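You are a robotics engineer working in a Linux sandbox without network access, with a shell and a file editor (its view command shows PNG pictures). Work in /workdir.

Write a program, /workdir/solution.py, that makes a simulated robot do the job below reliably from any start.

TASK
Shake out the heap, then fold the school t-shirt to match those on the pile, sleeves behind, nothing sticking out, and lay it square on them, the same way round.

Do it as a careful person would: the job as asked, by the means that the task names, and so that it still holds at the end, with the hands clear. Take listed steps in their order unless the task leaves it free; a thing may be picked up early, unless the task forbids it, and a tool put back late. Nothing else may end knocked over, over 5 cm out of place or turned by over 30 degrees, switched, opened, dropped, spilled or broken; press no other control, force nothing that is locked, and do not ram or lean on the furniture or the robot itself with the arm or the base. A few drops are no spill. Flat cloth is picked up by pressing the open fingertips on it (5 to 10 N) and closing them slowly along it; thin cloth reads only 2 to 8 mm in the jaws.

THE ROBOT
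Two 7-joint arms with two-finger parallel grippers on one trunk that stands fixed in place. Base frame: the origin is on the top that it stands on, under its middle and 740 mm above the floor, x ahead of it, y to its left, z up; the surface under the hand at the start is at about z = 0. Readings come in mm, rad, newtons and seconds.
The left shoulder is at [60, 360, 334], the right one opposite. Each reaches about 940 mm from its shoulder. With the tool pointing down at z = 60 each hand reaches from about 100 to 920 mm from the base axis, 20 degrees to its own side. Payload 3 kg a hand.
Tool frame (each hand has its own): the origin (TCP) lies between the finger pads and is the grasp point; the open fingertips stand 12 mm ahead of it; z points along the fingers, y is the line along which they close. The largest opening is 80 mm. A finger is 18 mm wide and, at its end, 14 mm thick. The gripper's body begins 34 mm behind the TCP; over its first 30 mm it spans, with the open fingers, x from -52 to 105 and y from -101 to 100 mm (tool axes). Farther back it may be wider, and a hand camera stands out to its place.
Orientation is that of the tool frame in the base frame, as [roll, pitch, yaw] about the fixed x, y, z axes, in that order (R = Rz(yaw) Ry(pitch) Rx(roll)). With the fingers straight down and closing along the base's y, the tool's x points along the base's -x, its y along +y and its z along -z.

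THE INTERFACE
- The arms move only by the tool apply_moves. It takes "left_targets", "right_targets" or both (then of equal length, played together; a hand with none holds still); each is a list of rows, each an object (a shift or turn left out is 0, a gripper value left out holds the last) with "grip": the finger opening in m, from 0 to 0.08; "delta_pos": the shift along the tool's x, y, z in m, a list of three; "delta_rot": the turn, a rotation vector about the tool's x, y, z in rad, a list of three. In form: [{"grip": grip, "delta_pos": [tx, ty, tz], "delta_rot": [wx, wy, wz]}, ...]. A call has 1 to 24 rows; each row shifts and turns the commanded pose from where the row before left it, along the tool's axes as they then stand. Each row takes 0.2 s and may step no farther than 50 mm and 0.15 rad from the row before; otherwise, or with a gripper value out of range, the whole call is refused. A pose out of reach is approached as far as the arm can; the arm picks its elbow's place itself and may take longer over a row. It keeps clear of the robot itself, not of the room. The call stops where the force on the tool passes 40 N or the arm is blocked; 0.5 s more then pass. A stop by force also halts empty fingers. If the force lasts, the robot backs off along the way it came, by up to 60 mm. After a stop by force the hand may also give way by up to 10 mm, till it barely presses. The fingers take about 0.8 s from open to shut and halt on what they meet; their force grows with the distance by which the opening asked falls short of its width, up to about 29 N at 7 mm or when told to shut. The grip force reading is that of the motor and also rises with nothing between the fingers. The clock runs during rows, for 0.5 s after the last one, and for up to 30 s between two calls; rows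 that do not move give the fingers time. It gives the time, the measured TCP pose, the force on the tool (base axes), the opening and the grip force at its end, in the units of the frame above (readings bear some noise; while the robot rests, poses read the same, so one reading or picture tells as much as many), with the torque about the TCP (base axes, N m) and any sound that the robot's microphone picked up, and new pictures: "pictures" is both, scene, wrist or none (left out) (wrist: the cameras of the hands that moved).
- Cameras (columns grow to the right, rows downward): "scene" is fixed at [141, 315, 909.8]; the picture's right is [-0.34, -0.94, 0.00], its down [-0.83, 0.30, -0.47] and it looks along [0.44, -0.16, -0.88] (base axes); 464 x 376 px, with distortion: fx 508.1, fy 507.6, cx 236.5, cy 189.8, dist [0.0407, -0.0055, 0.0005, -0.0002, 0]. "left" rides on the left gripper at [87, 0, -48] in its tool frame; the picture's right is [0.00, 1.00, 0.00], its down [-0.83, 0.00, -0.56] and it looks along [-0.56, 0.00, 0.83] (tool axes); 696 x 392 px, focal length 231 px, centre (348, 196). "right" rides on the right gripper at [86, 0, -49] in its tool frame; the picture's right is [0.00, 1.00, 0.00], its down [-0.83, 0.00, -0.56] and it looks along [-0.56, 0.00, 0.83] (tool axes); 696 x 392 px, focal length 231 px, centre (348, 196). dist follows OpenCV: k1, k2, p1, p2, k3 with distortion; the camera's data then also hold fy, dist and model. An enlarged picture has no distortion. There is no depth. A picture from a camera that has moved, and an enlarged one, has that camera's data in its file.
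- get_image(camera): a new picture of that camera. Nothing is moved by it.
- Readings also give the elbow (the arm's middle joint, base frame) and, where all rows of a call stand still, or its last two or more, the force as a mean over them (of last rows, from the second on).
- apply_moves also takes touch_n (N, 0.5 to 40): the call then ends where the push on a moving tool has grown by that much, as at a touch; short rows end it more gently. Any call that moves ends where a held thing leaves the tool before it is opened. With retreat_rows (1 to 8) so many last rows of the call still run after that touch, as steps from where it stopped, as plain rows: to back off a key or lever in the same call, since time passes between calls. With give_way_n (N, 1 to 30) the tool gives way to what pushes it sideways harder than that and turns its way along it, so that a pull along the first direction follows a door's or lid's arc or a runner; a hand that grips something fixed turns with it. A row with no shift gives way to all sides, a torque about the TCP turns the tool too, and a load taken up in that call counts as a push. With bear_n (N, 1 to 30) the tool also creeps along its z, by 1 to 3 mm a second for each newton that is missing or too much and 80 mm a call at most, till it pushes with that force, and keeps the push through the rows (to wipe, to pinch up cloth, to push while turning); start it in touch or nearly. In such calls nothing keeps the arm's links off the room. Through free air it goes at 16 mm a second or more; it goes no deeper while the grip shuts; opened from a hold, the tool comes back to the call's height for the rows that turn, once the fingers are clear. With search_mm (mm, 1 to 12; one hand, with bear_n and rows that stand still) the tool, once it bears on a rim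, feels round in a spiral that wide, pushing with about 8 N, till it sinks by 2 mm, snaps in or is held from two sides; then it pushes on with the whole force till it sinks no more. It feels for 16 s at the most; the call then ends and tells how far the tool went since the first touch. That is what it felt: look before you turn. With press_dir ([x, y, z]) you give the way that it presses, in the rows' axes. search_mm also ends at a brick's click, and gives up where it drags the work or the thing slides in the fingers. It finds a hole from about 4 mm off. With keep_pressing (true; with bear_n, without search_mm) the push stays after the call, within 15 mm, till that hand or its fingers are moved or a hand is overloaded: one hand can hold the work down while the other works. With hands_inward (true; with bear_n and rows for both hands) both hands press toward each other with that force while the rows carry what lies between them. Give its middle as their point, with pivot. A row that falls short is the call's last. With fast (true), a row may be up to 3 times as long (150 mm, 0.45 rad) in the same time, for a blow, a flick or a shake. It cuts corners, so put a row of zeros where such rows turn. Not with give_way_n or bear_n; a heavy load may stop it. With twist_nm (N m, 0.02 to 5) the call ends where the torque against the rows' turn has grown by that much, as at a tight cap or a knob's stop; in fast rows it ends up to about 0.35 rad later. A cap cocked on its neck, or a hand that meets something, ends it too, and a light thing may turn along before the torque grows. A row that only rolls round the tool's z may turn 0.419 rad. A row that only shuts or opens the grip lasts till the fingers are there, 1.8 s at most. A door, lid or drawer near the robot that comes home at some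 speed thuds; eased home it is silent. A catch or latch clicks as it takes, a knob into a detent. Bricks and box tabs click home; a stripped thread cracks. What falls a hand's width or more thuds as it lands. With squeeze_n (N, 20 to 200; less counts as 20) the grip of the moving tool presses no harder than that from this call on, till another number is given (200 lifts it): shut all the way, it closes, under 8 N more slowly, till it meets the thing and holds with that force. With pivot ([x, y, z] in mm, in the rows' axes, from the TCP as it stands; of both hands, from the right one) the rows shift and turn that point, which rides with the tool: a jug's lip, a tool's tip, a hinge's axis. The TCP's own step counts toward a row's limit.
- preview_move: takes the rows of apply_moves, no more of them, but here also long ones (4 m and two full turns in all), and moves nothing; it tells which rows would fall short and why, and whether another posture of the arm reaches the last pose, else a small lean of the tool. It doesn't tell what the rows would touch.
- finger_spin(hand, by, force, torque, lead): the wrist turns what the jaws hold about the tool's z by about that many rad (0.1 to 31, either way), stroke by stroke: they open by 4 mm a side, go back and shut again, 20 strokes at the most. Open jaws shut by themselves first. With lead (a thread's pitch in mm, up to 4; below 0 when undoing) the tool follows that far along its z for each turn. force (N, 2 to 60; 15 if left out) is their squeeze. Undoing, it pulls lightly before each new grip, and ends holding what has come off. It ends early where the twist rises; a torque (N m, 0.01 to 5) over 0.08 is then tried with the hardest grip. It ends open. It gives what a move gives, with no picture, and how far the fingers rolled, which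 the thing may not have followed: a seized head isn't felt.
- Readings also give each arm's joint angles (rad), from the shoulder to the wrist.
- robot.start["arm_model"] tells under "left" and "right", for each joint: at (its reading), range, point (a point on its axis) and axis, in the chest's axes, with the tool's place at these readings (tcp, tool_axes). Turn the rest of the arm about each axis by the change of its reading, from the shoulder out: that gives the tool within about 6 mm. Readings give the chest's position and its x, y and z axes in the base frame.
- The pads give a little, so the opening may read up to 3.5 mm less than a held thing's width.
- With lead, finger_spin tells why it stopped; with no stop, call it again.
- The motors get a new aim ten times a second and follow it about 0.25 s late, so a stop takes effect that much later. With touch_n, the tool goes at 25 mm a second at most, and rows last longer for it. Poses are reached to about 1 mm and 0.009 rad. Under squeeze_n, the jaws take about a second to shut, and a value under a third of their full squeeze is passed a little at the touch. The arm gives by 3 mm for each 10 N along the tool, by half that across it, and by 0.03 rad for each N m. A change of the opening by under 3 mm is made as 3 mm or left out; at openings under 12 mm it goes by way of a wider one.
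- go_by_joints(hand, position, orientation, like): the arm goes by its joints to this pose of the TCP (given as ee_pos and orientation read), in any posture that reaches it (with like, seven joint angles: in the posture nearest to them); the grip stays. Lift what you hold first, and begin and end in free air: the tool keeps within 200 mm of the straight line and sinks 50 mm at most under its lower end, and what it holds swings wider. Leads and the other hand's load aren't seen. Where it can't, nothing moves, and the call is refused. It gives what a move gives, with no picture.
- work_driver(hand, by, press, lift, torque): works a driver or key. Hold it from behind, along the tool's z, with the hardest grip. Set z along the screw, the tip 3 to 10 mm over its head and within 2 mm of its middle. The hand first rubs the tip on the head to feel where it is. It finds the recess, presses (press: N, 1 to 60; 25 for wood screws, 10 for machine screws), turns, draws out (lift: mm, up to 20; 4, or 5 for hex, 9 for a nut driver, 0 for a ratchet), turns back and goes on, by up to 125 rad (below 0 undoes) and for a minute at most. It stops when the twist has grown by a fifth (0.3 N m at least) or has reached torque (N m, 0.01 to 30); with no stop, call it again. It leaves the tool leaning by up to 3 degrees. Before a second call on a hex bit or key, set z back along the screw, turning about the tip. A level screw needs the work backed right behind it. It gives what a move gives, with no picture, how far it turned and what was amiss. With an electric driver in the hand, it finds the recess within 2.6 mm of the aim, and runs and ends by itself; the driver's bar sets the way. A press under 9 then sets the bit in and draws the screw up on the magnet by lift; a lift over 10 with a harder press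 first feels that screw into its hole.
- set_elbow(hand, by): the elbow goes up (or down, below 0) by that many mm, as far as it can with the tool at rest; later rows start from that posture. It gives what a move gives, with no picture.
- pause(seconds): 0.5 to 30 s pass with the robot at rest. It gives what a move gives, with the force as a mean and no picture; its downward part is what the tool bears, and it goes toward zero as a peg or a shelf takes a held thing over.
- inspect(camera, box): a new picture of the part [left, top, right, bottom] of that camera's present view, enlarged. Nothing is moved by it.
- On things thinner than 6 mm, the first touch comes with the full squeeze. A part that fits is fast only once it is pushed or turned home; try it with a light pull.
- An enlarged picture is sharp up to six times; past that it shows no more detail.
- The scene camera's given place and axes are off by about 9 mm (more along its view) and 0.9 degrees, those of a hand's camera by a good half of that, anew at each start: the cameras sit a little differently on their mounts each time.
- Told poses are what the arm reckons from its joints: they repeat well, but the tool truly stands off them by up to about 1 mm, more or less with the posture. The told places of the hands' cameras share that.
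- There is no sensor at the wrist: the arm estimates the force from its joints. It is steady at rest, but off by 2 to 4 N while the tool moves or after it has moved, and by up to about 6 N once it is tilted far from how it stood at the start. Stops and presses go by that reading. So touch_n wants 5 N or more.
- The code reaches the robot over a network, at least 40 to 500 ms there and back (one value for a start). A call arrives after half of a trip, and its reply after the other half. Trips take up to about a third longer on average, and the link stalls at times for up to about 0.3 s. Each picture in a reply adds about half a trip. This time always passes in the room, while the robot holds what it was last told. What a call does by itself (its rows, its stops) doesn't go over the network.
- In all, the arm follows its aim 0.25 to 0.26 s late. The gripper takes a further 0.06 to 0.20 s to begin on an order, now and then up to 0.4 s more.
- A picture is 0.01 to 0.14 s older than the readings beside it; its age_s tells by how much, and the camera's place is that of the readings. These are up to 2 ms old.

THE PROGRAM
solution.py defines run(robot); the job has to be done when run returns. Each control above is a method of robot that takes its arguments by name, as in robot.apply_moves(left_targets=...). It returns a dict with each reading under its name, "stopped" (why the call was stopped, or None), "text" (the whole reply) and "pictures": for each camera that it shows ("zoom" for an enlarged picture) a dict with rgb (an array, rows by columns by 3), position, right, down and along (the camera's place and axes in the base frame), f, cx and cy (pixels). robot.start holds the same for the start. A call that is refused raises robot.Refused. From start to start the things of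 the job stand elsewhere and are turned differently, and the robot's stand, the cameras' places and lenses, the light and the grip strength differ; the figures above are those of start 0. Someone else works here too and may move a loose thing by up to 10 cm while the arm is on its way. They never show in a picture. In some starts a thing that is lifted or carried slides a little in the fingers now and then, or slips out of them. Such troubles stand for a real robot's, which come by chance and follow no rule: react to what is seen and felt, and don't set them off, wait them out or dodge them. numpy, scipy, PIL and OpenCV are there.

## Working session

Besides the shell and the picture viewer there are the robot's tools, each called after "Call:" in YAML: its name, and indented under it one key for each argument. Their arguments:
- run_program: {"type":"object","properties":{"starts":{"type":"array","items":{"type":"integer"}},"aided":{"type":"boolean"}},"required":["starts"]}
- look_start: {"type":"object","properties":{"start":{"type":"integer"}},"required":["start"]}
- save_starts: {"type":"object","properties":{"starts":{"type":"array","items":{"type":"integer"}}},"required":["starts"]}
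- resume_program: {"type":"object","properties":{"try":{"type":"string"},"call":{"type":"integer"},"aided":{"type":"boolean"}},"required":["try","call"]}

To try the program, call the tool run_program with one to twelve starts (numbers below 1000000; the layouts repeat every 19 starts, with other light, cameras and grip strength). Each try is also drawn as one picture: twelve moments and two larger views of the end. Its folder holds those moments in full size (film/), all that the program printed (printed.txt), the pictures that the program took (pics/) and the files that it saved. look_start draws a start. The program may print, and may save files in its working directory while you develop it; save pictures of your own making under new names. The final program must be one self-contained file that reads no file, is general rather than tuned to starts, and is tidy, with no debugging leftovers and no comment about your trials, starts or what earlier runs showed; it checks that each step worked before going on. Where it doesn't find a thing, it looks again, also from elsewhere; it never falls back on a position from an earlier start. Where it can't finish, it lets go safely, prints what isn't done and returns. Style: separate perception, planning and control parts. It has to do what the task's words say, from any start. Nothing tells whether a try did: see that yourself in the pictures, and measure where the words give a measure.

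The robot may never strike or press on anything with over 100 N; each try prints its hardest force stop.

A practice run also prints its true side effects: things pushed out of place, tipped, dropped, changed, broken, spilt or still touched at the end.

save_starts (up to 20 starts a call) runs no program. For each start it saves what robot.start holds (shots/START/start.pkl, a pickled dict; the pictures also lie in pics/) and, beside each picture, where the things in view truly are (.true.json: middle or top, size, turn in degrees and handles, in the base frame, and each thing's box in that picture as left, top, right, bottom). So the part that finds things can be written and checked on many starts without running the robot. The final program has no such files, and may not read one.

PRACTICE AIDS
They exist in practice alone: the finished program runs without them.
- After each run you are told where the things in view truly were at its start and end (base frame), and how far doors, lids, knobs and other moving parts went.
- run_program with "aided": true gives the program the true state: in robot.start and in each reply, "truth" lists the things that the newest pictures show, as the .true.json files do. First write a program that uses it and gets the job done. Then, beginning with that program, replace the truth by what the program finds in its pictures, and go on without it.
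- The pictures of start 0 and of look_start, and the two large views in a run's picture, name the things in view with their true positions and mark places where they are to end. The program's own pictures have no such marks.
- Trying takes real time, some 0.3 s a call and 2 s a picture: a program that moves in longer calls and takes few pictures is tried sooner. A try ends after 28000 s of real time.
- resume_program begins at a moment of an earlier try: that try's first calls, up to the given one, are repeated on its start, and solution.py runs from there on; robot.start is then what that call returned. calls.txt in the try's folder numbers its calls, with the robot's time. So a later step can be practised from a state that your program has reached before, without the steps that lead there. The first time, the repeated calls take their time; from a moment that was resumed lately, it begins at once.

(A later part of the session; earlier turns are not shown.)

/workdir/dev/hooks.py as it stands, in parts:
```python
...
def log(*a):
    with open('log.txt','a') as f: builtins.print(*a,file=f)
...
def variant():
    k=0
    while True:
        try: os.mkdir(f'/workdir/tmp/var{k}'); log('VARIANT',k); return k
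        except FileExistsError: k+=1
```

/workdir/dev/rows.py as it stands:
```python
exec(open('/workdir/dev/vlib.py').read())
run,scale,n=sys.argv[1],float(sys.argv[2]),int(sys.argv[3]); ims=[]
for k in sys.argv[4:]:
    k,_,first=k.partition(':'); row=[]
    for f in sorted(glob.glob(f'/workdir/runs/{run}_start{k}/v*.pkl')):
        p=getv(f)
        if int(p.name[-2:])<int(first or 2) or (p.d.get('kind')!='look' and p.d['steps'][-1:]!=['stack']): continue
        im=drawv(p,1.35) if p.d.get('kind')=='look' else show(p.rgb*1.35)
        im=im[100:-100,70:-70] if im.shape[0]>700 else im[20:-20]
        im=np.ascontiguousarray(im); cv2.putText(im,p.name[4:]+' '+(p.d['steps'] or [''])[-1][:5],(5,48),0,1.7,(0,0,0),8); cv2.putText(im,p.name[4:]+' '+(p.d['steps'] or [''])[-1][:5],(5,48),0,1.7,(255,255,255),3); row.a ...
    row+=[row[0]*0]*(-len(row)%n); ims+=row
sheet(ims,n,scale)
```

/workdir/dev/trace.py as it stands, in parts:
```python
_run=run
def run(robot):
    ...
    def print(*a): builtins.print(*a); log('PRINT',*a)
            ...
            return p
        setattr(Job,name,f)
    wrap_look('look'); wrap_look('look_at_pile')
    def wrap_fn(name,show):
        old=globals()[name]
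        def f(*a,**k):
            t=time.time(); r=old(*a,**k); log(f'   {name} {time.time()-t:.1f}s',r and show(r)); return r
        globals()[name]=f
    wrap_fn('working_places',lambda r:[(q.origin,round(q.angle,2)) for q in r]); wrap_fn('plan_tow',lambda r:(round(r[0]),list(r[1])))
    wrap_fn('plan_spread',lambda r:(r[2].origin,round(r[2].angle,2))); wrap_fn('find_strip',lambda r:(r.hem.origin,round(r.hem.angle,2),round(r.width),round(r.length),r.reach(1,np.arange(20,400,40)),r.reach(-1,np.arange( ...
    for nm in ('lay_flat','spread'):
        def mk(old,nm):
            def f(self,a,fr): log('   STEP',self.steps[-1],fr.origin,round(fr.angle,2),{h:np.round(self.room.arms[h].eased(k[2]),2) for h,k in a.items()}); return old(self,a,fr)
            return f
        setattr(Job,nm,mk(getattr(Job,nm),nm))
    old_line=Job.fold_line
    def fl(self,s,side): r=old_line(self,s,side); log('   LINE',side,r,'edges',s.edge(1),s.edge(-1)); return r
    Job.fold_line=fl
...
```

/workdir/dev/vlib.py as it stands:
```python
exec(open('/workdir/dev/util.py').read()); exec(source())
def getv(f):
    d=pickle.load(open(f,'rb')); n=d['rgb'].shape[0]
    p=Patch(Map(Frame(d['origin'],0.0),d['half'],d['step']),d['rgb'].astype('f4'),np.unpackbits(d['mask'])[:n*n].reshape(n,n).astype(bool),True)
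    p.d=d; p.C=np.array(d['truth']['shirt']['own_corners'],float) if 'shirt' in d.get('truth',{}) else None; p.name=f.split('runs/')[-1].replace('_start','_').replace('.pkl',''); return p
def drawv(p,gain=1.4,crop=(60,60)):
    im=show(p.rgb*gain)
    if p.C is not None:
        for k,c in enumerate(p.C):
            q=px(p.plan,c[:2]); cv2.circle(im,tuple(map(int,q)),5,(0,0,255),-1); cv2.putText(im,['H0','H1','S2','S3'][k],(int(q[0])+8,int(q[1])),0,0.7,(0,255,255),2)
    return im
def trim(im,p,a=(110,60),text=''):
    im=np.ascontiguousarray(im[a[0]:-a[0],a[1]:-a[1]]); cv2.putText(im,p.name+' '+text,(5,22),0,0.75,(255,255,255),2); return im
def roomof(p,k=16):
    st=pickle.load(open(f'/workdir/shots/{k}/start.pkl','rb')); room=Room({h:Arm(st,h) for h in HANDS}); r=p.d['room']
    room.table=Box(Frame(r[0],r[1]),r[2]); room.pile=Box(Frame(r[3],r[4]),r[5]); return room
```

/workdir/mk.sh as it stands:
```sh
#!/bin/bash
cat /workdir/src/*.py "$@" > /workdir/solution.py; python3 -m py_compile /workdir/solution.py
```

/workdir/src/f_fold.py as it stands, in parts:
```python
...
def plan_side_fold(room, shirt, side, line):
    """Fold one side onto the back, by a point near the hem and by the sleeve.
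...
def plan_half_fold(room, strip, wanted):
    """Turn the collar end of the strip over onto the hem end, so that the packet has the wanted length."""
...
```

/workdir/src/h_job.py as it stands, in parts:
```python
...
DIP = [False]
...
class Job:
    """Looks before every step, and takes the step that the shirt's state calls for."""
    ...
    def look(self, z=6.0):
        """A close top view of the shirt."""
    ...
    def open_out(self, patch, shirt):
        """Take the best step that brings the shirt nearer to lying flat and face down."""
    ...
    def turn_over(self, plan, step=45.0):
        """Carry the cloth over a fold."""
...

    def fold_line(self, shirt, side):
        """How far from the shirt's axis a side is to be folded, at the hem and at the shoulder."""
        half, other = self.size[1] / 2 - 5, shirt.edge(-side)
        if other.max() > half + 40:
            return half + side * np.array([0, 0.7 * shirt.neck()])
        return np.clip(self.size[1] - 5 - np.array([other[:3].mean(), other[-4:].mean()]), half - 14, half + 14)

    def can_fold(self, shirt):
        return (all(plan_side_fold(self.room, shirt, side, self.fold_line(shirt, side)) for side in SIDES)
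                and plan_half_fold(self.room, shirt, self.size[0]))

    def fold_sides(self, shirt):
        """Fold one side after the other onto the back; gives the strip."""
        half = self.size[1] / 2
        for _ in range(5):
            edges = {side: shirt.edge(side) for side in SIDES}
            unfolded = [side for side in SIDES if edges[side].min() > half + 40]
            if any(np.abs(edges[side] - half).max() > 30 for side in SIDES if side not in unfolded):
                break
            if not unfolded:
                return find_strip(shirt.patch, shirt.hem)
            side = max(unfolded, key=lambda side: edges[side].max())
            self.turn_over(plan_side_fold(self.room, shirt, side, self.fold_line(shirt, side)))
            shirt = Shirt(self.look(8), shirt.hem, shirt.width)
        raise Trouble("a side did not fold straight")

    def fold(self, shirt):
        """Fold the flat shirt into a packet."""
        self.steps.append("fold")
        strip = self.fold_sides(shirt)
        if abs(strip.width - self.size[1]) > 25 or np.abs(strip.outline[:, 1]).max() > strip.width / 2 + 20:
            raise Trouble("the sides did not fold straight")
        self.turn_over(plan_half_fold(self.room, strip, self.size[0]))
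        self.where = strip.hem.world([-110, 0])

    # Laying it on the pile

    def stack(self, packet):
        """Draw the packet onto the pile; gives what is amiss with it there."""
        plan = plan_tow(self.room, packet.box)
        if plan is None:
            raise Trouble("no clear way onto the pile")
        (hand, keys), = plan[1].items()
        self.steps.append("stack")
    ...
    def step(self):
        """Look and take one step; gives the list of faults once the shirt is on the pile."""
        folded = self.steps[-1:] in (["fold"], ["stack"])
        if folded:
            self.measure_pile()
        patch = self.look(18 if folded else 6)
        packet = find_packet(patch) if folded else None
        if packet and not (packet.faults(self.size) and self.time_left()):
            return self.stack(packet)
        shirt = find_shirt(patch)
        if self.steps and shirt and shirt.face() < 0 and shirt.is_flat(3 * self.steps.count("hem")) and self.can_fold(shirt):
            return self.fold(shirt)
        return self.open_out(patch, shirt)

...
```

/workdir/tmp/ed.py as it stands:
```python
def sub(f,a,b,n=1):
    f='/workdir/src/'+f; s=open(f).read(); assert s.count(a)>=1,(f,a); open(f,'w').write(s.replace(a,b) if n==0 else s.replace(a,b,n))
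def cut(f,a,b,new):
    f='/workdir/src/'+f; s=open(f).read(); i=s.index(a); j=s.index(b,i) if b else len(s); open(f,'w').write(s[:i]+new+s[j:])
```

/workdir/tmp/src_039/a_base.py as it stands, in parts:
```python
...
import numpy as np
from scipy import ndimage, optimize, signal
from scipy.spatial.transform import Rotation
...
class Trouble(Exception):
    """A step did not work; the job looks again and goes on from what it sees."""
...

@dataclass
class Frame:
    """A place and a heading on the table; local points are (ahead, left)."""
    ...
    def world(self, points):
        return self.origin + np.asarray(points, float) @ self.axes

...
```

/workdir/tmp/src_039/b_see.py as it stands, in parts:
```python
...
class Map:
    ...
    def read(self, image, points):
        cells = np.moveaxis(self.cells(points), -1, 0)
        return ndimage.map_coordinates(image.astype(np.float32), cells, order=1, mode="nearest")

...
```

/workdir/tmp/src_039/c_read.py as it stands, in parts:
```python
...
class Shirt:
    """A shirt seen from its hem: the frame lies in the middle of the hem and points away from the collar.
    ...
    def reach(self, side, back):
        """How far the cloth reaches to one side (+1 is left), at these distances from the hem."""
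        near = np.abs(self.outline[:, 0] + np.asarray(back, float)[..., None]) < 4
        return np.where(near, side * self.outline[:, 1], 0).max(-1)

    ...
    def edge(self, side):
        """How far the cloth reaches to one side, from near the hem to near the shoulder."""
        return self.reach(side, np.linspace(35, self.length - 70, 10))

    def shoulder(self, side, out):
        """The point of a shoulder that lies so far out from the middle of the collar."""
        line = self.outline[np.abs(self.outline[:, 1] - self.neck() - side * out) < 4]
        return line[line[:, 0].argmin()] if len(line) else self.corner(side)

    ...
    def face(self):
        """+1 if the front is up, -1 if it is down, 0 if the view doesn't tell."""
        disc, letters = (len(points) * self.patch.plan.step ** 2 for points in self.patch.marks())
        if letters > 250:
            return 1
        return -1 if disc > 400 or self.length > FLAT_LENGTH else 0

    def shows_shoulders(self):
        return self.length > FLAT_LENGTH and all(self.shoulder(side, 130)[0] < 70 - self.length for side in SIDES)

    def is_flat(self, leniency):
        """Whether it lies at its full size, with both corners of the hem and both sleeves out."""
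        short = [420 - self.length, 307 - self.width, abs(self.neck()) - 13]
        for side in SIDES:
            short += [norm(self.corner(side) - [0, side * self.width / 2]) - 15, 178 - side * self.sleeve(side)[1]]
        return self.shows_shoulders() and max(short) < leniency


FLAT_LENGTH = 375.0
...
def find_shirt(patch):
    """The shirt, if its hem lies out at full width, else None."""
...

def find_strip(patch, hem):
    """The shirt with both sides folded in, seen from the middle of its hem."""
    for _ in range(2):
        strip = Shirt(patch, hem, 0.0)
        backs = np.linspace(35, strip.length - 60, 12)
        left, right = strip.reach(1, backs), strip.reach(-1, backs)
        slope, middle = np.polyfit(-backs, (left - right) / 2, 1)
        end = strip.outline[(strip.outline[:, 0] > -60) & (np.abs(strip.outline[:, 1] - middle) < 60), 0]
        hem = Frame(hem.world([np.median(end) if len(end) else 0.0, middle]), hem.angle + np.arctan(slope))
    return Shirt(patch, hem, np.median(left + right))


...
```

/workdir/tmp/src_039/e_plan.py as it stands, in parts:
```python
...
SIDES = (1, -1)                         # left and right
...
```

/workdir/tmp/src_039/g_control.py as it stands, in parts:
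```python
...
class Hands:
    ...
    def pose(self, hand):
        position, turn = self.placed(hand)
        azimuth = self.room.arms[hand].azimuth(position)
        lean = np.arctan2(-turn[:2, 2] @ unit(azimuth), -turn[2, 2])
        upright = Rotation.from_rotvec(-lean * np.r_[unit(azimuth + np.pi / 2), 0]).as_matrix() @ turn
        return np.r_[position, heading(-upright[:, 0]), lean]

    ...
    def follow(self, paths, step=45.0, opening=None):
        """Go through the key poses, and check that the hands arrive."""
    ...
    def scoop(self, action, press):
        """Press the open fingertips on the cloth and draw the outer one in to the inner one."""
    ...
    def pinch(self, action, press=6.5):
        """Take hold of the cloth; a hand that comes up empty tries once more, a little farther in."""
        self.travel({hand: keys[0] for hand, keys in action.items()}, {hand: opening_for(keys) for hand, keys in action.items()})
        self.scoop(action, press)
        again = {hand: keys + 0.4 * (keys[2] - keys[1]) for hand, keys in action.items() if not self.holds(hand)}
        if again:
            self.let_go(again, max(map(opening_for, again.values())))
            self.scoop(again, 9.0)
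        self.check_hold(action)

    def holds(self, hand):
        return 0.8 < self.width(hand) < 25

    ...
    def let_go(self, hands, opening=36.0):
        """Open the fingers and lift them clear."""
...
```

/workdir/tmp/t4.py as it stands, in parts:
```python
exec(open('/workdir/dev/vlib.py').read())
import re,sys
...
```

```bash
cd /workdir; python3 - <<'E'
exec(open('/workdir/tmp/ed.py').read())
f='c_read.py'
cut(f,"def find_strip","@dataclass\nclass Packet",'''def realign(patch, shirt, open_sides):
    """The shirt after a fold that may have shifted it, by its open side seam or else by its two folded edges."""
    hem = shirt.hem
    for _ in range(2):
        view = Shirt(patch, hem, shirt.width)
        backs = np.linspace(35, 220 if open_sides else view.length - 60, 12)
        axis = np.mean([side * (view.reach(side, backs) - shirt.width / 2) for side in open_sides or SIDES], 0)
        slope, middle = stats.siegelslopes(axis, -backs)
        end = view.outline[(view.outline[:, 0] > -60) & (np.abs(view.outline[:, 1] - middle) < 60), 0]
        hem = Frame(hem.world([np.median(end) if len(end) else 0.0, middle]), hem.angle + np.arctan(slope))
    return Shirt(patch, hem, shirt.width)


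''')
sub('a_base.py',"from scipy import ndimage, optimize, signal","from scipy import ndimage, optimize, signal, stats")
f='h_job.py'
cut(f,"    def fold_line","    # Laying it on",'''    def fold_line(self, shirt, side):
        """How far from the shirt's axis a side is to be folded, at the hem and at the shoulder."""
        half, other = self.size[1] / 2 - 5, shirt.edge(-side)
        if other.max() > half + 40:
            return np.array([half, half])
        return np.clip(self.size[1] - 5 - np.array([other[:3].mean(), other[-4:].mean()]), half - 14, half + 14)

    def can_fold(self, shirt):
        return (all(plan_side_fold(self.room, shirt, side, self.fold_line(shirt, side)) for side in SIDES)
                and plan_half_fold(self.room, shirt, self.size[0]))

    def fold(self, shirt):
        """Fold one side after the other onto the back, and then the collar end onto the hem."""
        self.steps.append("fold")
        half, patch = self.size[1] / 2, shirt.patch
        for _ in range(7):
            seen = Shirt(patch, shirt.hem, shirt.width)
            if seen.length < FLAT_LENGTH:
                return
            open_sides = [side for side in SIDES if np.median(seen.edge(side)) > half + 35]
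            shirt = realign(patch, shirt, open_sides)
            if any(np.abs(shirt.edge(side) - half).max() > 30 for side in SIDES if side not in open_sides):
                break
            if open_sides:
                side = max(open_sides, key=lambda side: shirt.edge(side).max())
                self.turn_over(plan_side_fold(self.room, shirt, side, self.fold_line(shirt, side)))
            else:
                self.turn_over(plan_half_fold(self.room, shirt, self.size[0]))
                self.where = shirt.hem.world([-130, 0])
            patch = self.look(8)
        raise Trouble("a side did not fold straight")

''')
f='g_control.py'
sub(f,'''            self.let_go(again, max(map(opening_for, again.values())))
            self.scoop(again, 9.0)''','''            self.let_go(again, max(map(opening_for, again.values())))
            self.scoop(again, press)''')
sub(f,'''        again = {hand: keys + 0.4 * (keys[2] - keys[1]) for hand, keys in action.items() if not self.holds(hand)}
        if again:
''','''        again = {hand: keys + 0.4 * (keys[2] - keys[1]) for hand, keys in action.items() if not self.holds(hand)}
        if again:
            self.follow({hand: [self.pose(hand) + [0, 0, 8, 0, 0]] for hand in again})
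''')
E
python3 - <<'E'
s=open('/workdir/dev/trace.py').read()
s=s.replace("wrap_fn('working_places',lambda r:[(q.origin,round(q.angle,2)) for q in r])","wrap_fn('folding_place',lambda q:(q.origin,round(q.angle,2)))")
s=s.replace("wrap_fn('find_strip',lambda r:(r.hem.origin,round(r.hem.angle,2),round(r.width),round(r.length),","wrap_fn('realign',lambda r:(r.hem.origin,round(r.hem.angle,2),round(r.length),")
s=s.replace("def f(self,a,fr): log(","def f(self,a,fr,*m): log(").replace("return old(self,a,fr)","return old(self,a,fr,*m)")
s=s.replace("wrap_fn('plan_spread'","wrap_fn('plan_half_fold',lambda r:(round(r[0]),{h:k[2] for h,k in r[1].items()})); wrap_fn('plan_side_fold',lambda r:(round(r[0]),{h:k[2] for h,k in r[1].items()})); wrap_fn('plan_spread'")
open('/workdir/dev/trace.py','w').write(s)
E
cat > exp/e40.py <<'E'
def main(spy):
    global TIME_ALLOWED
    TIME_ALLOWED=260
    DIP[0]=bool(variant()%2); log('DIP',DIP)
    _run(spy)
E
rm -rf tmp/var[0-9]*; ./mk.sh dev/hooks.py dev/trace.py exp/e40.py; grep -n "SHOULDER\|shoulders" src/*.py | head -20
cat > tmp/t7.py <<'E'
exec(open('/workdir/dev/vlib.py').read())
DIP[0]=True
class H:
    reading={'time':0}
for f in sorted(glob.glob('/workdir/runs/039_start[35]/v0[2-9].pkl')+glob.glob('/workdir/runs/039_start[35]/v1[0-2].pkl')):
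    p=getv(f); k=int(p.name.split('_')[1].split('/')[0])
    if p.d['kind']!='look': continue
    room=roomof(p,k); s=find_shirt(p)
    job=Job.__new__(Job); job.room=room; job.steps=['x']; job.size=np.array([223,187.]); job.dice=np.random.default_rng(0)
    job.place=Frame(np.array([570.,25]),0.)
    job.spread=job.lay_flat=lambda *a: print('  keys',len(a[0]['left'])); job.shake_out=lambda p,c: job.steps.append(f'shake{len(c)}')
    t=time.time()
    if s and s.face()<0 and s.is_flat(0) and job.can_fold(s): job.steps.append('FOLD'); last=s
    elif p.d['steps'][-1:]==['fold']:
        seen=Shirt(p,last.hem,last.width); op=[q for q in SIDES if np.median(seen.edge(q))>128]; r=realign(p,last,op); print(op,r.hem,r.edge(1),r.edge(-1)); last=r
        if not op: h=plan_half_fold(room,r,223); print(h and (h[0],h[1]['left'][2],h[1]['right'][2]))
    else: job.open_out(p,s)
    print(p.name,round(p.area),s and (round(s.width),round(s.length),s.face(),s.shows_shoulders(),s.is_flat(0)),job.steps[-1],round(time.time()-t,1))
E
python3 tmp/t7.py
```

```text
src/c_read.py:12:    Of the triangle's sides, only the one along the shoulders bulges outward.
src/c_read.py:82:    def shows_shoulders(self):
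src/c_read.py:90:        return self.shows_shoulders() and max(short) < leniency
src/e_plan.py:7:DROP_ENDS, DROP_SLEEVES, DROP_HEM, DROP_SHOULDERS = 385.0, 315.0, 425.0, 400.0     # how far it hangs down from two points
src/f_fold.py:7:SHOULDER_GRIP = 376.0   # and at its shoulders
src/f_fold.py:8:SHOULDER_OUTS = (152, 132, 112)
src/f_fold.py:24:def plan_by_shoulders(room, shirt, place):
src/f_fold.py:25:    """Hang the face-down shirt from its shoulders and lay it out toward the robot, which leaves it smooth."""
src/f_fold.py:26:    for out, back in itertools.product(SHOULDER_OUTS, (0, -12)):
src/f_fold.py:29:        frame = Frame(place.world([-SHOULDER_GRIP - 0.45 * (150 - out) - back, 0]), place.angle + np.pi)
src/f_fold.py:30:        plan = plan_hang(room, grips, frame, norm(grips[0].point - grips[1].point), DROP_SHOULDERS)
src/f_fold.py:32:            return plan[0] + back + out - SHOULDER_OUTS[0], plan[1], frame
  keys 12
039_3/v02 55621 None ends 0.1
  keys 12
039_3/v03 96345 None sleeves 0.1
  keys 12
039_3/v04 102806 (311, 327, 0, np.False_, np.False_) sleeves 0.2
  keys 14
039_3/v05 125121 (304, 403, -1, True, np.False_) hem 0.2
  keys 14
039_3/v06 122793 (318, 392, -1, True, np.False_) hem 0.2
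  keys 14
039_3/v07 126948 (317, 392, -1, True, np.False_) hem 0.2
  keys 14
039_3/v08 127690 (315, 394, -1, True, np.False_) hem 0.2
  keys 14
039_3/v09 137692 (316, 438, -1, True, np.False_) hem 0.2Traceback (most recent call last):
  File "/workdir/tmp/t7.py", line 15, in <module>
    seen=Shirt(p,last.hem,last.width); op=[q for q in SIDES if np.median(seen.edge(q))>128]; r=realign(p,last,op); print(op,r.hem,r.edge(1),r.edge(-1)); last=r
                 ^^^^
NameError: name 'last' is not defined. Did you mean: 'list'?
```

```bash
cd /workdir; sed -i 's/178 - side \* self.sleeve/168 - side * self.sleeve/' src/c_read.py; sed -i 's/s.is_flat(0) and job/s.is_flat(3) and job/' tmp/t7.py; python3 tmp/t7.py | tail -24;  ./mk.sh dev/hooks.py dev/trace.py exp/e40.py
```

```text
[] Frame(origin=array([578.6,  28. ]), angle=np.float64(0.01787742864780933)) [ 85.1  88.4  88.   86.5  84.2  82.5  81.5  95.9 108.8  64.4] [ 95.5  91.8  87.1  84.5  83.8  82.1  89.1  97.  103.5  65.5]
(np.float64(0.1999999999999993), array([187.2,  83. ,  18. ,  -1.6,   0. ]), array([189.4, -41. ,  18. ,   1.8,  -0.1]))
039_3/v11 71825 None x 0.3
  keys 12
039_5/v02 57942 None ends 0.1
039_5/v03 26263 None shake0 0.0
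  keys 12
039_5/v04 56124 None ends 0.1
  keys 12
039_5/v05 83891 None sleeves 0.1
  keys 12
039_5/v06 96566 (305, 301, 0, np.False_, np.False_) sleeves 0.2
  keys 14
039_5/v07 114950 (305, 383, -1, True, np.False_) hem 0.2
  keys 14
039_5/v08 108808 (314, 372, 0, np.False_, np.False_) hem 0.2
  keys 14
039_5/v09 136291 (315, 433, -1, True, np.False_) hem 0.2
039_5/v10 140989 (319, 428, -1, True, np.True_) FOLD 0.4
[1] Frame(origin=array([600.7,   9.7]), angle=np.float64(0.012209257687848496)) [159.4 159.8 159.9 159.7 159.8 159.6 198.9 207.4 212.8 190.6] [86.7 86.2 86.8 85.4 82.9 81.5 81.  81.6 80.4 74.2]
039_5/v11 104591 None x 0.0
[] Frame(origin=array([601.6,  20.9]), angle=np.float64(0.03277185435915729)) [ 94.7  95.7  94.1  94.3  92.3  87.4  83.9  90.3 101.8  79. ] [95.6 95.4 95.2 93.  89.8 87.6 86.5 86.4 85.1 77.3]
(np.float64(3.913070985748277), array([215.4,  69.4,  18. ,  -1.5,   0. ]), array([219.5, -54.6,  18. ,   1.6,  -0.1]))
039_5/v12 74822 None x 0.2
```

```bash
cd /workdir; grep -A3 "LOOK v09" runs/039_start5/log.txt | cut -c1-200;  grep -A3 "LOOK v09" runs/039_start3/log.txt | cut -c1-200
```

```text
LOOK v09 look(6,) call 125 t=319 after ['hem'] area 136291
   shirt [[598.0, 144.0, 9.0], [590.0, -146.0, 9.0], [291.0, -188.0, 1.0], [298.0, 156.0, 1.0]] neck [180.0, -7.0, 2.0] open 0.91 top 34.0 c [377.0, -5.0, 5.0] [('top', [342.0, -382.0], None), ('low',
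   SHIRT hem [607.4  -0.9] 0.01 w 315 L 433 face -1 flat False corners [8, 21] neck -3 sleeves [-360.3  182.7] [-336.6 -198.2]
   STEP shoulders [231.6  -0. ] 3.14 {'right': array([ 248.2, -149.1,   15. ,    1.6,    0. ]), 'left': array([242.2, 135.7,  15. ,  -1.9,   0. ])}
LOOK v09 look(6,) call 123 t=280 after ['hem'] area 137692
   shirt [[565.0, 168.0, 12.0], [559.0, -114.0, 15.0], [275.0, -132.0, 1.0], [265.0, 171.0, 1.0]] neck [148.0, 4.0, 2.0] open 0.92 top 29.0 c [349.0, 13.0, 5.0] [('top', [287.0, -308.0], None), ('low'
   SHIRT hem [578.2  21.9] 0.03 w 316 L 438 face -1 flat False corners [11, 15] neck -4 sleeves [-369.8  175.6] [-368.8 -174.7]
   LINE 1 [88.6 85.8] edges [157.7 157.9 157.8 156.9 156.9 157.9 190.2 187.8 186.6 177.6] [148.8 156.7 157.3 158.3 158.5 159.3 182.7 188.2 185.7 176.1]
```

```bash
cd /workdir; sed -i 's/is_flat(3 \* self.steps.count("hem"))/is_flat(7 * self.steps.count("hem"))/' src/h_job.py; rm -rf tmp/var[0-9]*; ./mk.sh dev/hooks.py dev/trace.py exp/e40.py
```

```text
(no output)
```

Call:
run_program:
  starts: [0,2,3,4,5,6,7,8,9,10,12,13]
  aided: true

```text
start 0: the program ran to its end; ended at 314 s after 128 calls; force stops 0; side effects: none; picture: runs/040_start0/film.png
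truly, at the start (base frame, mm): blue school t-shirt middle [548.0, 330.0, 32.0], its own corners (two of the hem, then the upper outer ends) [[473.0, 358.0, 1.0], [543.0, 336.0, 1.0], [553.0, 220.0, 1.0], [528.0, 423.0, 1.0]], the middle of its top edge [615.0, 276.0, 5.0], 21% lying open; dial middle [800.0, -140.0, 208.0], turned to 0.0 degrees (shut 0.0, open 355.0); kitchen timer middle [800.0, -140.0, 177.0], turned 0.0 degrees; empty can middle [970.0, -100.0, 219.0], turned 0.0 degrees
truly, at the end (base frame, mm): blue school t-shirt middle [325.0, -429.0, 60.0], its own corners (two of the hem, then the upper outer ends) [[418.0, -352.0, 34.0], [416.0, -439.0, 62.0], [363.0, -493.0, 63.0], [345.0, -371.0, 63.0]], the middle of its top edge [420.0, -467.0, 76.0], 27% lying open; folded school t-shirt middle [316.0, -461.0, 39.0], turned -98.0 degrees; folded school t-shirt middle [315.0, -463.0, 18.0], turned -101.0 degrees; laundry board middle [314.0, -458.0, 4.0], turned -100.0 degrees
truly, parts that move: dial turns from 0 (shut) to 355 (open) degrees: 0 at the start, 0 to 0 on the way, 0 at the end; gadget drawer slides from 0 (shut) to 390 (open) mm: 0 at the start, 0 to 0 on the way, 0 at the end
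Not done: width, not square

start 2: the program ran to its end; ended at 340 s after 165 calls; force stops 0; side effects: none; picture: runs/040_start2/film.png
truly, at the start (base frame, mm): blue school t-shirt middle [411.0, 501.0, 32.0], its own corners (two of the hem, then the upper outer ends) [[340.0, 465.0, 1.0], [403.0, 501.0, 1.0], [496.0, 430.0, 1.0], [330.0, 549.0, 1.0]], the middle of its top edge [497.0, 514.0, 5.0], 20% lying open; dial middle [750.0, 10.0, 208.0], turned to 0.0 degrees (shut 0.0, open 355.0); kitchen timer middle [750.0, 10.0, 177.0], turned 0.0 degrees; empty can middle [920.0, 50.0, 219.0], turned 0.0 degrees; kitchen scale middle [780.0, -250.0, 169.0], turned 0.0 degrees; kitchen scale tare button middle [835.0, -336.0, 179.0], slid to -0.0 (shut 0.0, open 2.0); gadget drawer middle [910.0, -95.0, -4.0], slid to 0.0 (shut 0.0, open 390.0)
truly, at the end (base frame, mm): blue school t-shirt middle [334.0, -294.0, 61.0], its own corners (two of the hem, then the upper outer ends) [[440.0, -240.0, 56.0], [438.0, -300.0, 60.0], [360.0, -346.0, 59.0], [390.0, -204.0, 48.0]], the middle of its top edge [418.0, -356.0, 64.0], 28% lying open
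truly, parts that move: dial turns from 0 (shut) to 355 (open) degrees: 0 at the start, 0 to 0 on the way, 0 at the end; kitchen scale tare button slides from 0 (shut) to 2 (open) mm: -0 at the start, -0 to -0 on the way, -0 at the end; gadget drawer slides from 0 (shut) to 390 (open) mm: 0 at the start, 0 to 0 on the way, 0 at the end; tub drawer slides from 0 (shut) to 390 (open) mm: 0 at the start, 0 to 0 on the way, 0 at the end
Looking again: no cloth between the fingers
Looking again: no cloth between the fingers
Looking again: a hand fell short of its way
Not done: print off centre

start 3: the program ran to its end; ended at 277 s after 121 calls; force stops 0; side effects: none; picture: runs/040_start3/film.png
truly, at the start (base frame, mm): blue school t-shirt middle [470.0, 476.0, 32.0], its own corners (two of the hem, then the upper outer ends) [[391.0, 471.0, 1.0], [463.0, 480.0, 1.0], [521.0, 379.0, 1.0], [414.0, 552.0, 1.0]], the middle of its top edge [554.0, 455.0, 5.0], 21% lying open; dial middle [750.0, 10.0, 208.0], turned to 0.0 degrees (shut 0.0, open 355.0); kitchen timer middle [750.0, 10.0, 177.0], turned 0.0 degrees; empty can middle [920.0, 50.0, 219.0], turned 0.0 degrees
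truly, at the end (base frame, mm): blue school t-shirt middle [317.0, 39.0, 4.0], its own corners (two of the hem, then the upper outer ends) [[540.0, 197.0, 5.0], [540.0, -107.0, 9.0], [198.0, -98.0, 15.0], [201.0, 269.0, 4.0]], the middle of its top edge [118.0, 32.0, 2.0], 94% lying open
truly, parts that move: dial turns from 0 (shut) to 355 (open) degrees: 0 at the start, 0 to 0 on the way, 0 at the end; gadget drawer slides from 0 (shut) to 390 (open) mm: 0 at the start, 0 to 0 on the way, 0 at the end; tub drawer slides from 0 (shut) to 390 (open) mm: 0 at the start, 0 to 0 on the way, 0 at the end
Not done: the shirt is not folded and on the pile

start 4: the program ran to its end; ended at 286 s after 129 calls; force stops 0; side effects: none; picture: runs/040_start4/film.png
truly, at the start (base frame, mm): blue school t-shirt middle [471.0, 475.0, 32.0], its own corners (two of the hem, then the upper outer ends) [[393.0, 460.0, 1.0], [464.0, 478.0, 1.0], [534.0, 385.0, 1.0], [406.0, 544.0, 1.0]], the middle of its top edge [557.0, 465.0, 5.0], 21% lying open; dial middle [750.0, 10.0, 208.0], turned to 0.0 degrees (shut 0.0, open 355.0); kitchen timer middle [750.0, 10.0, 177.0], turned 0.0 degrees; empty can middle [920.0, 50.0, 219.0], turned 0.0 degrees; kitchen scale middle [780.0, -250.0, 169.0], turned 0.0 degrees
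truly, at the end (base frame, mm): blue school t-shirt middle [373.0, 13.0, 8.0], its own corners (two of the hem, then the upper outer ends) [[489.0, 14.0, 8.0], [314.0, -181.0, 17.0], [499.0, -146.0, 7.0], [266.0, 235.0, 14.0]], the middle of its top edge [468.0, 110.0, 2.0], 51% lying open
truly, parts that move: dial turns from 0 (shut) to 355 (open) degrees: 0 at the start, 0 to 0 on the way, 0 at the end; gadget drawer slides from 0 (shut) to 390 (open) mm: 0 at the start, 0 to 0 on the way, 0 at the end; tub drawer slides from 0 (shut) to 390 (open) mm: 0 at the start, 0 to 0 on the way, 0 at the end
Not done: the shirt is not folded and on the pile

start 5: the program ran to its end; ended at 272 s after 109 calls; force stops 0; side effects: none; picture: runs/040_start5/film.png
truly, at the start (base frame, mm): blue school t-shirt middle [471.0, 402.0, 32.0], its own corners (two of the hem, then the upper outer ends) [[399.0, 368.0, 1.0], [463.0, 402.0, 1.0], [553.0, 328.0, 1.0], [391.0, 453.0, 1.0]], the middle of its top edge [557.0, 412.0, 5.0], 20% lying open; dial middle [800.0, -90.0, 208.0], turned to 0.0 degrees (shut 0.0, open 355.0); kitchen timer middle [800.0, -90.0, 177.0], turned 0.0 degrees; empty can middle [970.0, -50.0, 219.0], turned 0.0 degrees
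truly, at the end (base frame, mm): blue school t-shirt middle [332.0, 253.0, 19.0], its own corners (two of the hem, then the upper outer ends) [[566.0, 248.0, 29.0], [347.0, 220.0, 1.0], [329.0, 253.0, 10.0], [249.0, 187.0, 39.0]], the middle of its top edge [234.0, 280.0, 2.0], 29% lying open; folded school t-shirt middle [342.0, -382.0, 39.0], turned -94.0 degrees
truly, parts that move: dial turns from 0 (shut) to 355 (open) degrees: 0 at the start, 0 to 0 on the way, 0 at the end; gadget drawer slides from 0 (shut) to 390 (open) mm: 0 at the start, 0 to 0 on the way, 0 at the end
Looking again: a hand fell short of its way
Not done: the shirt is not folded and on the pile

start 6: the program ran to its end; ended at 284 s after 127 calls; force stops 0; side effects: none; picture: runs/040_start6/film.png
truly, at the start (base frame, mm): blue school t-shirt middle [551.0, 421.0, 32.0], its own corners (two of the hem, then the upper outer ends) [[474.0, 437.0, 1.0], [546.0, 426.0, 1.0], [574.0, 313.0, 1.0], [518.0, 509.0, 1.0]], the middle of its top edge [627.0, 378.0, 5.0], 21% lying open; dial middle [800.0, -90.0, 208.0], turned to 0.0 degrees (shut 0.0, open 355.0); kitchen timer middle [800.0, -90.0, 177.0], turned 0.0 degrees
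truly, at the end (base frame, mm): blue school t-shirt middle [336.0, -374.0, 62.0], its own corners (two of the hem, then the upper outer ends) [[434.0, -301.0, 63.0], [408.0, -381.0, 72.0], [383.0, -355.0, 58.0], [310.0, -361.0, 55.0]], the middle of its top edge [434.0, -347.0, 57.0], 27% lying open; folded school t-shirt middle [352.0, -396.0, 39.0], turned -77.0 degrees
truly, parts that move: dial turns from 0 (shut) to 355 (open) degrees: 0 at the start, 0 to 0 on the way, 0 at the end; kitchen scale tare button slides from 0 (shut) to 2 (open) mm: -0 at the start, -0 to -0 on the way, -0 at the end; gadget drawer slides from 0 (shut) to 390 (open) mm: 0 at the start, 0 to 0 on the way, 0 at the end
Not done: width

start 7: the program ran to its end; ended at 292 s after 128 calls; force stops 1, the hardest at 40 N; side effects: none; picture: runs/040_start7/film.png
truly, at the start (base frame, mm): blue school t-shirt middle [474.0, 452.0, 32.0], its own corners (two of the hem, then the upper outer ends) [[396.0, 439.0, 1.0], [467.0, 455.0, 1.0], [533.0, 358.0, 1.0], [412.0, 523.0, 1.0]], the middle of its top edge [560.0, 437.0, 5.0], 20% lying open; dial middle [750.0, -40.0, 208.0], turned to 0.0 degrees (shut 0.0, open 355.0); kitchen timer middle [750.0, -40.0, 177.0], turned 0.0 degrees; empty can middle [920.0, 0.0, 219.0], turned 0.0 degrees
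truly, at the end (base frame, mm): blue school t-shirt middle [471.0, 117.0, 28.0], its own corners (two of the hem, then the upper outer ends) [[436.0, 76.0, 58.0], [521.0, 56.0, 5.0], [449.0, 83.0, 1.0], [489.0, 75.0, 1.0]], the middle of its top edge [564.0, 128.0, 2.0], 19% lying open
truly, parts that move: dial turns from 0 (shut) to 355 (open) degrees: 0 at the start, 0 to 0 on the way, 0 at the end; kitchen scale tare button slides from 0 (shut) to 2 (open) mm: -0 at the start, -0 to -0 on the way, -0 at the end; gadget drawer slides from 0 (shut) to 390 (open) mm: 0 at the start, 0 to 0 on the way, 0 at the end; tub drawer slides from 0 (shut) to 390 (open) mm: 0 at the start, 0 to 0 on the way, 0 at the end
Looking again: a hand fell short of its way
Looking again: stopped in row 16 (left hand): the force on the tool passed its limit at 40 N (the readings are from after the stop); the commanded pose is now the measured one
Not done: the shirt is not folded and on the pile

start 8: the program ran to its end; ended at 282 s after 126 calls; force stops 0; side effects: none; picture: runs/040_start8/film.png
truly, at the start (base frame, mm): blue school t-shirt middle [502.0, 271.0, 32.0], its own corners (two of the hem, then the upper outer ends) [[423.0, 277.0, 1.0], [496.0, 275.0, 1.0], [538.0, 166.0, 1.0], [459.0, 354.0, 1.0]], the middle of its top edge [582.0, 237.0, 5.0], 21% lying open; dial middle [750.0, -190.0, 208.0], turned to 0.0 degrees (shut 0.0, open 355.0); kitchen timer middle [750.0, -190.0, 177.0], turned 0.0 degrees; empty can middle [920.0, -150.0, 219.0], turned 0.0 degrees
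truly, at the end (base frame, mm): blue school t-shirt middle [430.0, 21.0, 14.0], its own corners (two of the hem, then the upper outer ends) [[417.0, -251.0, 2.0], [380.0, -51.0, 2.0], [485.0, 223.0, 9.0], [376.0, 97.0, 37.0]], the middle of its top edge [379.0, 178.0, 22.0], 38% lying open; folded school t-shirt middle [306.0, -486.0, 39.0], turned -64.0 degrees; folded school t-shirt middle [303.0, -486.0, 18.0], turned -67.0 degrees; laundry board middle [302.0, -485.0, 4.0], turned -65.0 degrees
truly, parts that move: dial turns from 0 (shut) to 355 (open) degrees: 0 at the start, 0 to 0 on the way, 0 at the end; gadget drawer slides from 0 (shut) to 390 (open) mm: 0 at the start, 0 to 0 on the way, 0 at the end; tub drawer slides from 0 (shut) to 390 (open) mm: 0 at the start, 0 to 0 on the way, 0 at the end
Looking again: no cloth between the fingers
Not done: the shirt is not folded and on the pile

start 9: the program ran to its end; ended at 273 s after 125 calls; force stops 0; side effects: none; picture: runs/040_start9/film.png
truly, at the start (base frame, mm): blue school t-shirt middle [543.0, 378.0, 32.0], its own corners (two of the hem, then the upper outer ends) [[465.0, 365.0, 1.0], [536.0, 381.0, 1.0], [603.0, 286.0, 1.0], [480.0, 449.0, 1.0]], the middle of its top edge [629.0, 365.0, 5.0], 21% lying open; dial middle [800.0, -90.0, 208.0], turned to 0.0 degrees (shut 0.0, open 355.0); kitchen timer middle [800.0, -90.0, 177.0], turned 0.0 degrees; empty can middle [970.0, -50.0, 219.0], turned 0.0 degrees
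truly, at the end (base frame, mm): blue school t-shirt middle [358.0, 27.0, 4.0], its own corners (two of the hem, then the upper outer ends) [[576.0, 180.0, 2.0], [581.0, -128.0, 2.0], [262.0, -151.0, 1.0], [271.0, 203.0, 9.0]], the middle of its top edge [158.0, 24.0, 2.0], 94% lying open; folded school t-shirt middle [337.0, -365.0, 39.0], turned -91.0 degrees
truly, parts that move: dial turns from 0 (shut) to 355 (open) degrees: 0 at the start, 0 to 0 on the way, 0 at the end; gadget drawer slides from 0 (shut) to 390 (open) mm: 0 at the start, 0 to 0 on the way, 0 at the end
Not done: the shirt is not folded and on the pile

start 10: the program ran to its end; ended at 381 s after 152 calls; force stops 0; side effects: none; picture: runs/040_start10/film.png
truly, at the start (base frame, mm): blue school t-shirt middle [490.0, 439.0, 32.0], its own corners (two of the hem, then the upper outer ends) [[414.0, 462.0, 1.0], [485.0, 444.0, 1.0], [502.0, 329.0, 1.0], [465.0, 530.0, 1.0]], the middle of its top edge [561.0, 388.0, 5.0], 21% lying open; dial middle [800.0, -40.0, 208.0], turned to 0.0 degrees (shut 0.0, open 355.0); kitchen timer middle [800.0, -40.0, 177.0], turned 0.0 degrees
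truly, at the end (base frame, mm): blue school t-shirt middle [491.0, 125.0, 15.0], its own corners (two of the hem, then the upper outer ends) [[583.0, 173.0, 23.0], [562.0, 60.0, 9.0], [531.0, 76.0, 22.0], [464.0, 138.0, 8.0]], the middle of its top edge [559.0, 126.0, 32.0], 24% lying open
truly, parts that move: dial turns from 0 (shut) to 355 (open) degrees: 0 at the start, 0 to 0 on the way, 0 at the end; gadget drawer slides from 0 (shut) to 390 (open) mm: 0 at the start, 0 to 0 on the way, 0 at the end
Looking again: no cloth between the fingers
Not done: the shirt is not folded and on the pile

start 12: the program ran to its end; ended at 289 s after 132 calls; force stops 0; side effects: none; picture: runs/040_start12/film.png
truly, at the start (base frame, mm): blue school t-shirt middle [495.0, 309.0, 32.0], its own corners (two of the hem, then the upper outer ends) [[416.0, 304.0, 1.0], [488.0, 313.0, 1.0], [545.0, 211.0, 1.0], [439.0, 386.0, 1.0]], the middle of its top edge [579.0, 288.0, 5.0], 20% lying open; dial middle [750.0, -190.0, 208.0], turned to 0.0 degrees (shut 0.0, open 355.0)
truly, at the end (base frame, mm): blue school t-shirt middle [314.0, -477.0, 60.0], its own corners (two of the hem, then the upper outer ends) [[421.0, -407.0, 52.0], [397.0, -494.0, 67.0], [371.0, -553.0, 52.0], [360.0, -508.0, 60.0]], the middle of its top edge [407.0, -510.0, 65.0], 27% lying open; folded school t-shirt middle [302.0, -493.0, 39.0], turned -99.0 degrees; folded school t-shirt middle [301.0, -494.0, 18.0], turned -102.0 degrees; laundry board middle [300.0, -489.0, 4.0], turned -101.0 degrees
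truly, parts that move: dial turns from 0 (shut) to 355 (open) degrees: 0 at the start, 0 to 0 on the way, 0 at the end; gadget drawer slides from 0 (shut) to 390 (open) mm: 0 at the start, 0 to 0 on the way, 0 at the end; tub drawer slides from 0 (shut) to 390 (open) mm: 0 at the start, 0 to 0 on the way, 0 at the end
Done: the shirt lies folded on the pile.

start 13: the program ran to its end; ended at 299 s after 141 calls; force stops 0; side effects: none; picture: runs/040_start13/film.png
truly, at the start (base frame, mm): blue school t-shirt middle [479.0, 456.0, 32.0], its own corners (two of the hem, then the upper outer ends) [[400.0, 466.0, 1.0], [473.0, 461.0, 1.0], [510.0, 351.0, 1.0], [438.0, 542.0, 1.0]], the middle of its top edge [557.0, 419.0, 5.0], 20% lying open; dial middle [750.0, -40.0, 208.0], turned to 0.0 degrees (shut 0.0, open 355.0); kitchen timer middle [750.0, -40.0, 177.0], turned 0.0 degrees; empty can middle [920.0, 0.0, 219.0], turned 0.0 degrees; kitchen scale middle [780.0, -300.0, 169.0], turned 0.0 degrees
truly, at the end (base frame, mm): blue school t-shirt middle [313.0, -317.0, 57.0], its own corners (two of the hem, then the upper outer ends) [[422.0, -237.0, 13.0], [420.0, -355.0, 67.0], [336.0, -405.0, 51.0], [305.0, -205.0, 21.0]], the middle of its top edge [384.0, -389.0, 54.0], 30% lying open
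truly, parts that move: dial turns from 0 (shut) to 355 (open) degrees: 0 at the start, 0 to 0 on the way, 0 at the end; gadget drawer slides from 0 (shut) to 390 (open) mm: 0 at the start, 0 to 0 on the way, 0 at the end; tub drawer slides from 0 (shut) to 390 (open) mm: 0 at the start, 0 to 0 on the way, 0 at the end
Not done: not folded
```

```bash
cd /workdir; for k in 0 2 3 4 5 6 7 8 9 10 12 13; do echo $k $(grep DIP runs/040_start$k/log.txt); done | tr '\n' ' '; python3 dev/rows.py 040 0.3 10 0:3 2:3 3:3 4:3 5:3 6:3 7:3 8:3 9:3 10:3 12:3 13:3
```

```text
0 DIP [False] 2 DIP [True] 3 DIP [True] 4 DIP [False] 5 DIP [False] 6 DIP [True] 7 DIP [False] 8 DIP [False] 9 DIP [False] 10 DIP [True] 12 DIP [True] 13 DIP [True] 
```

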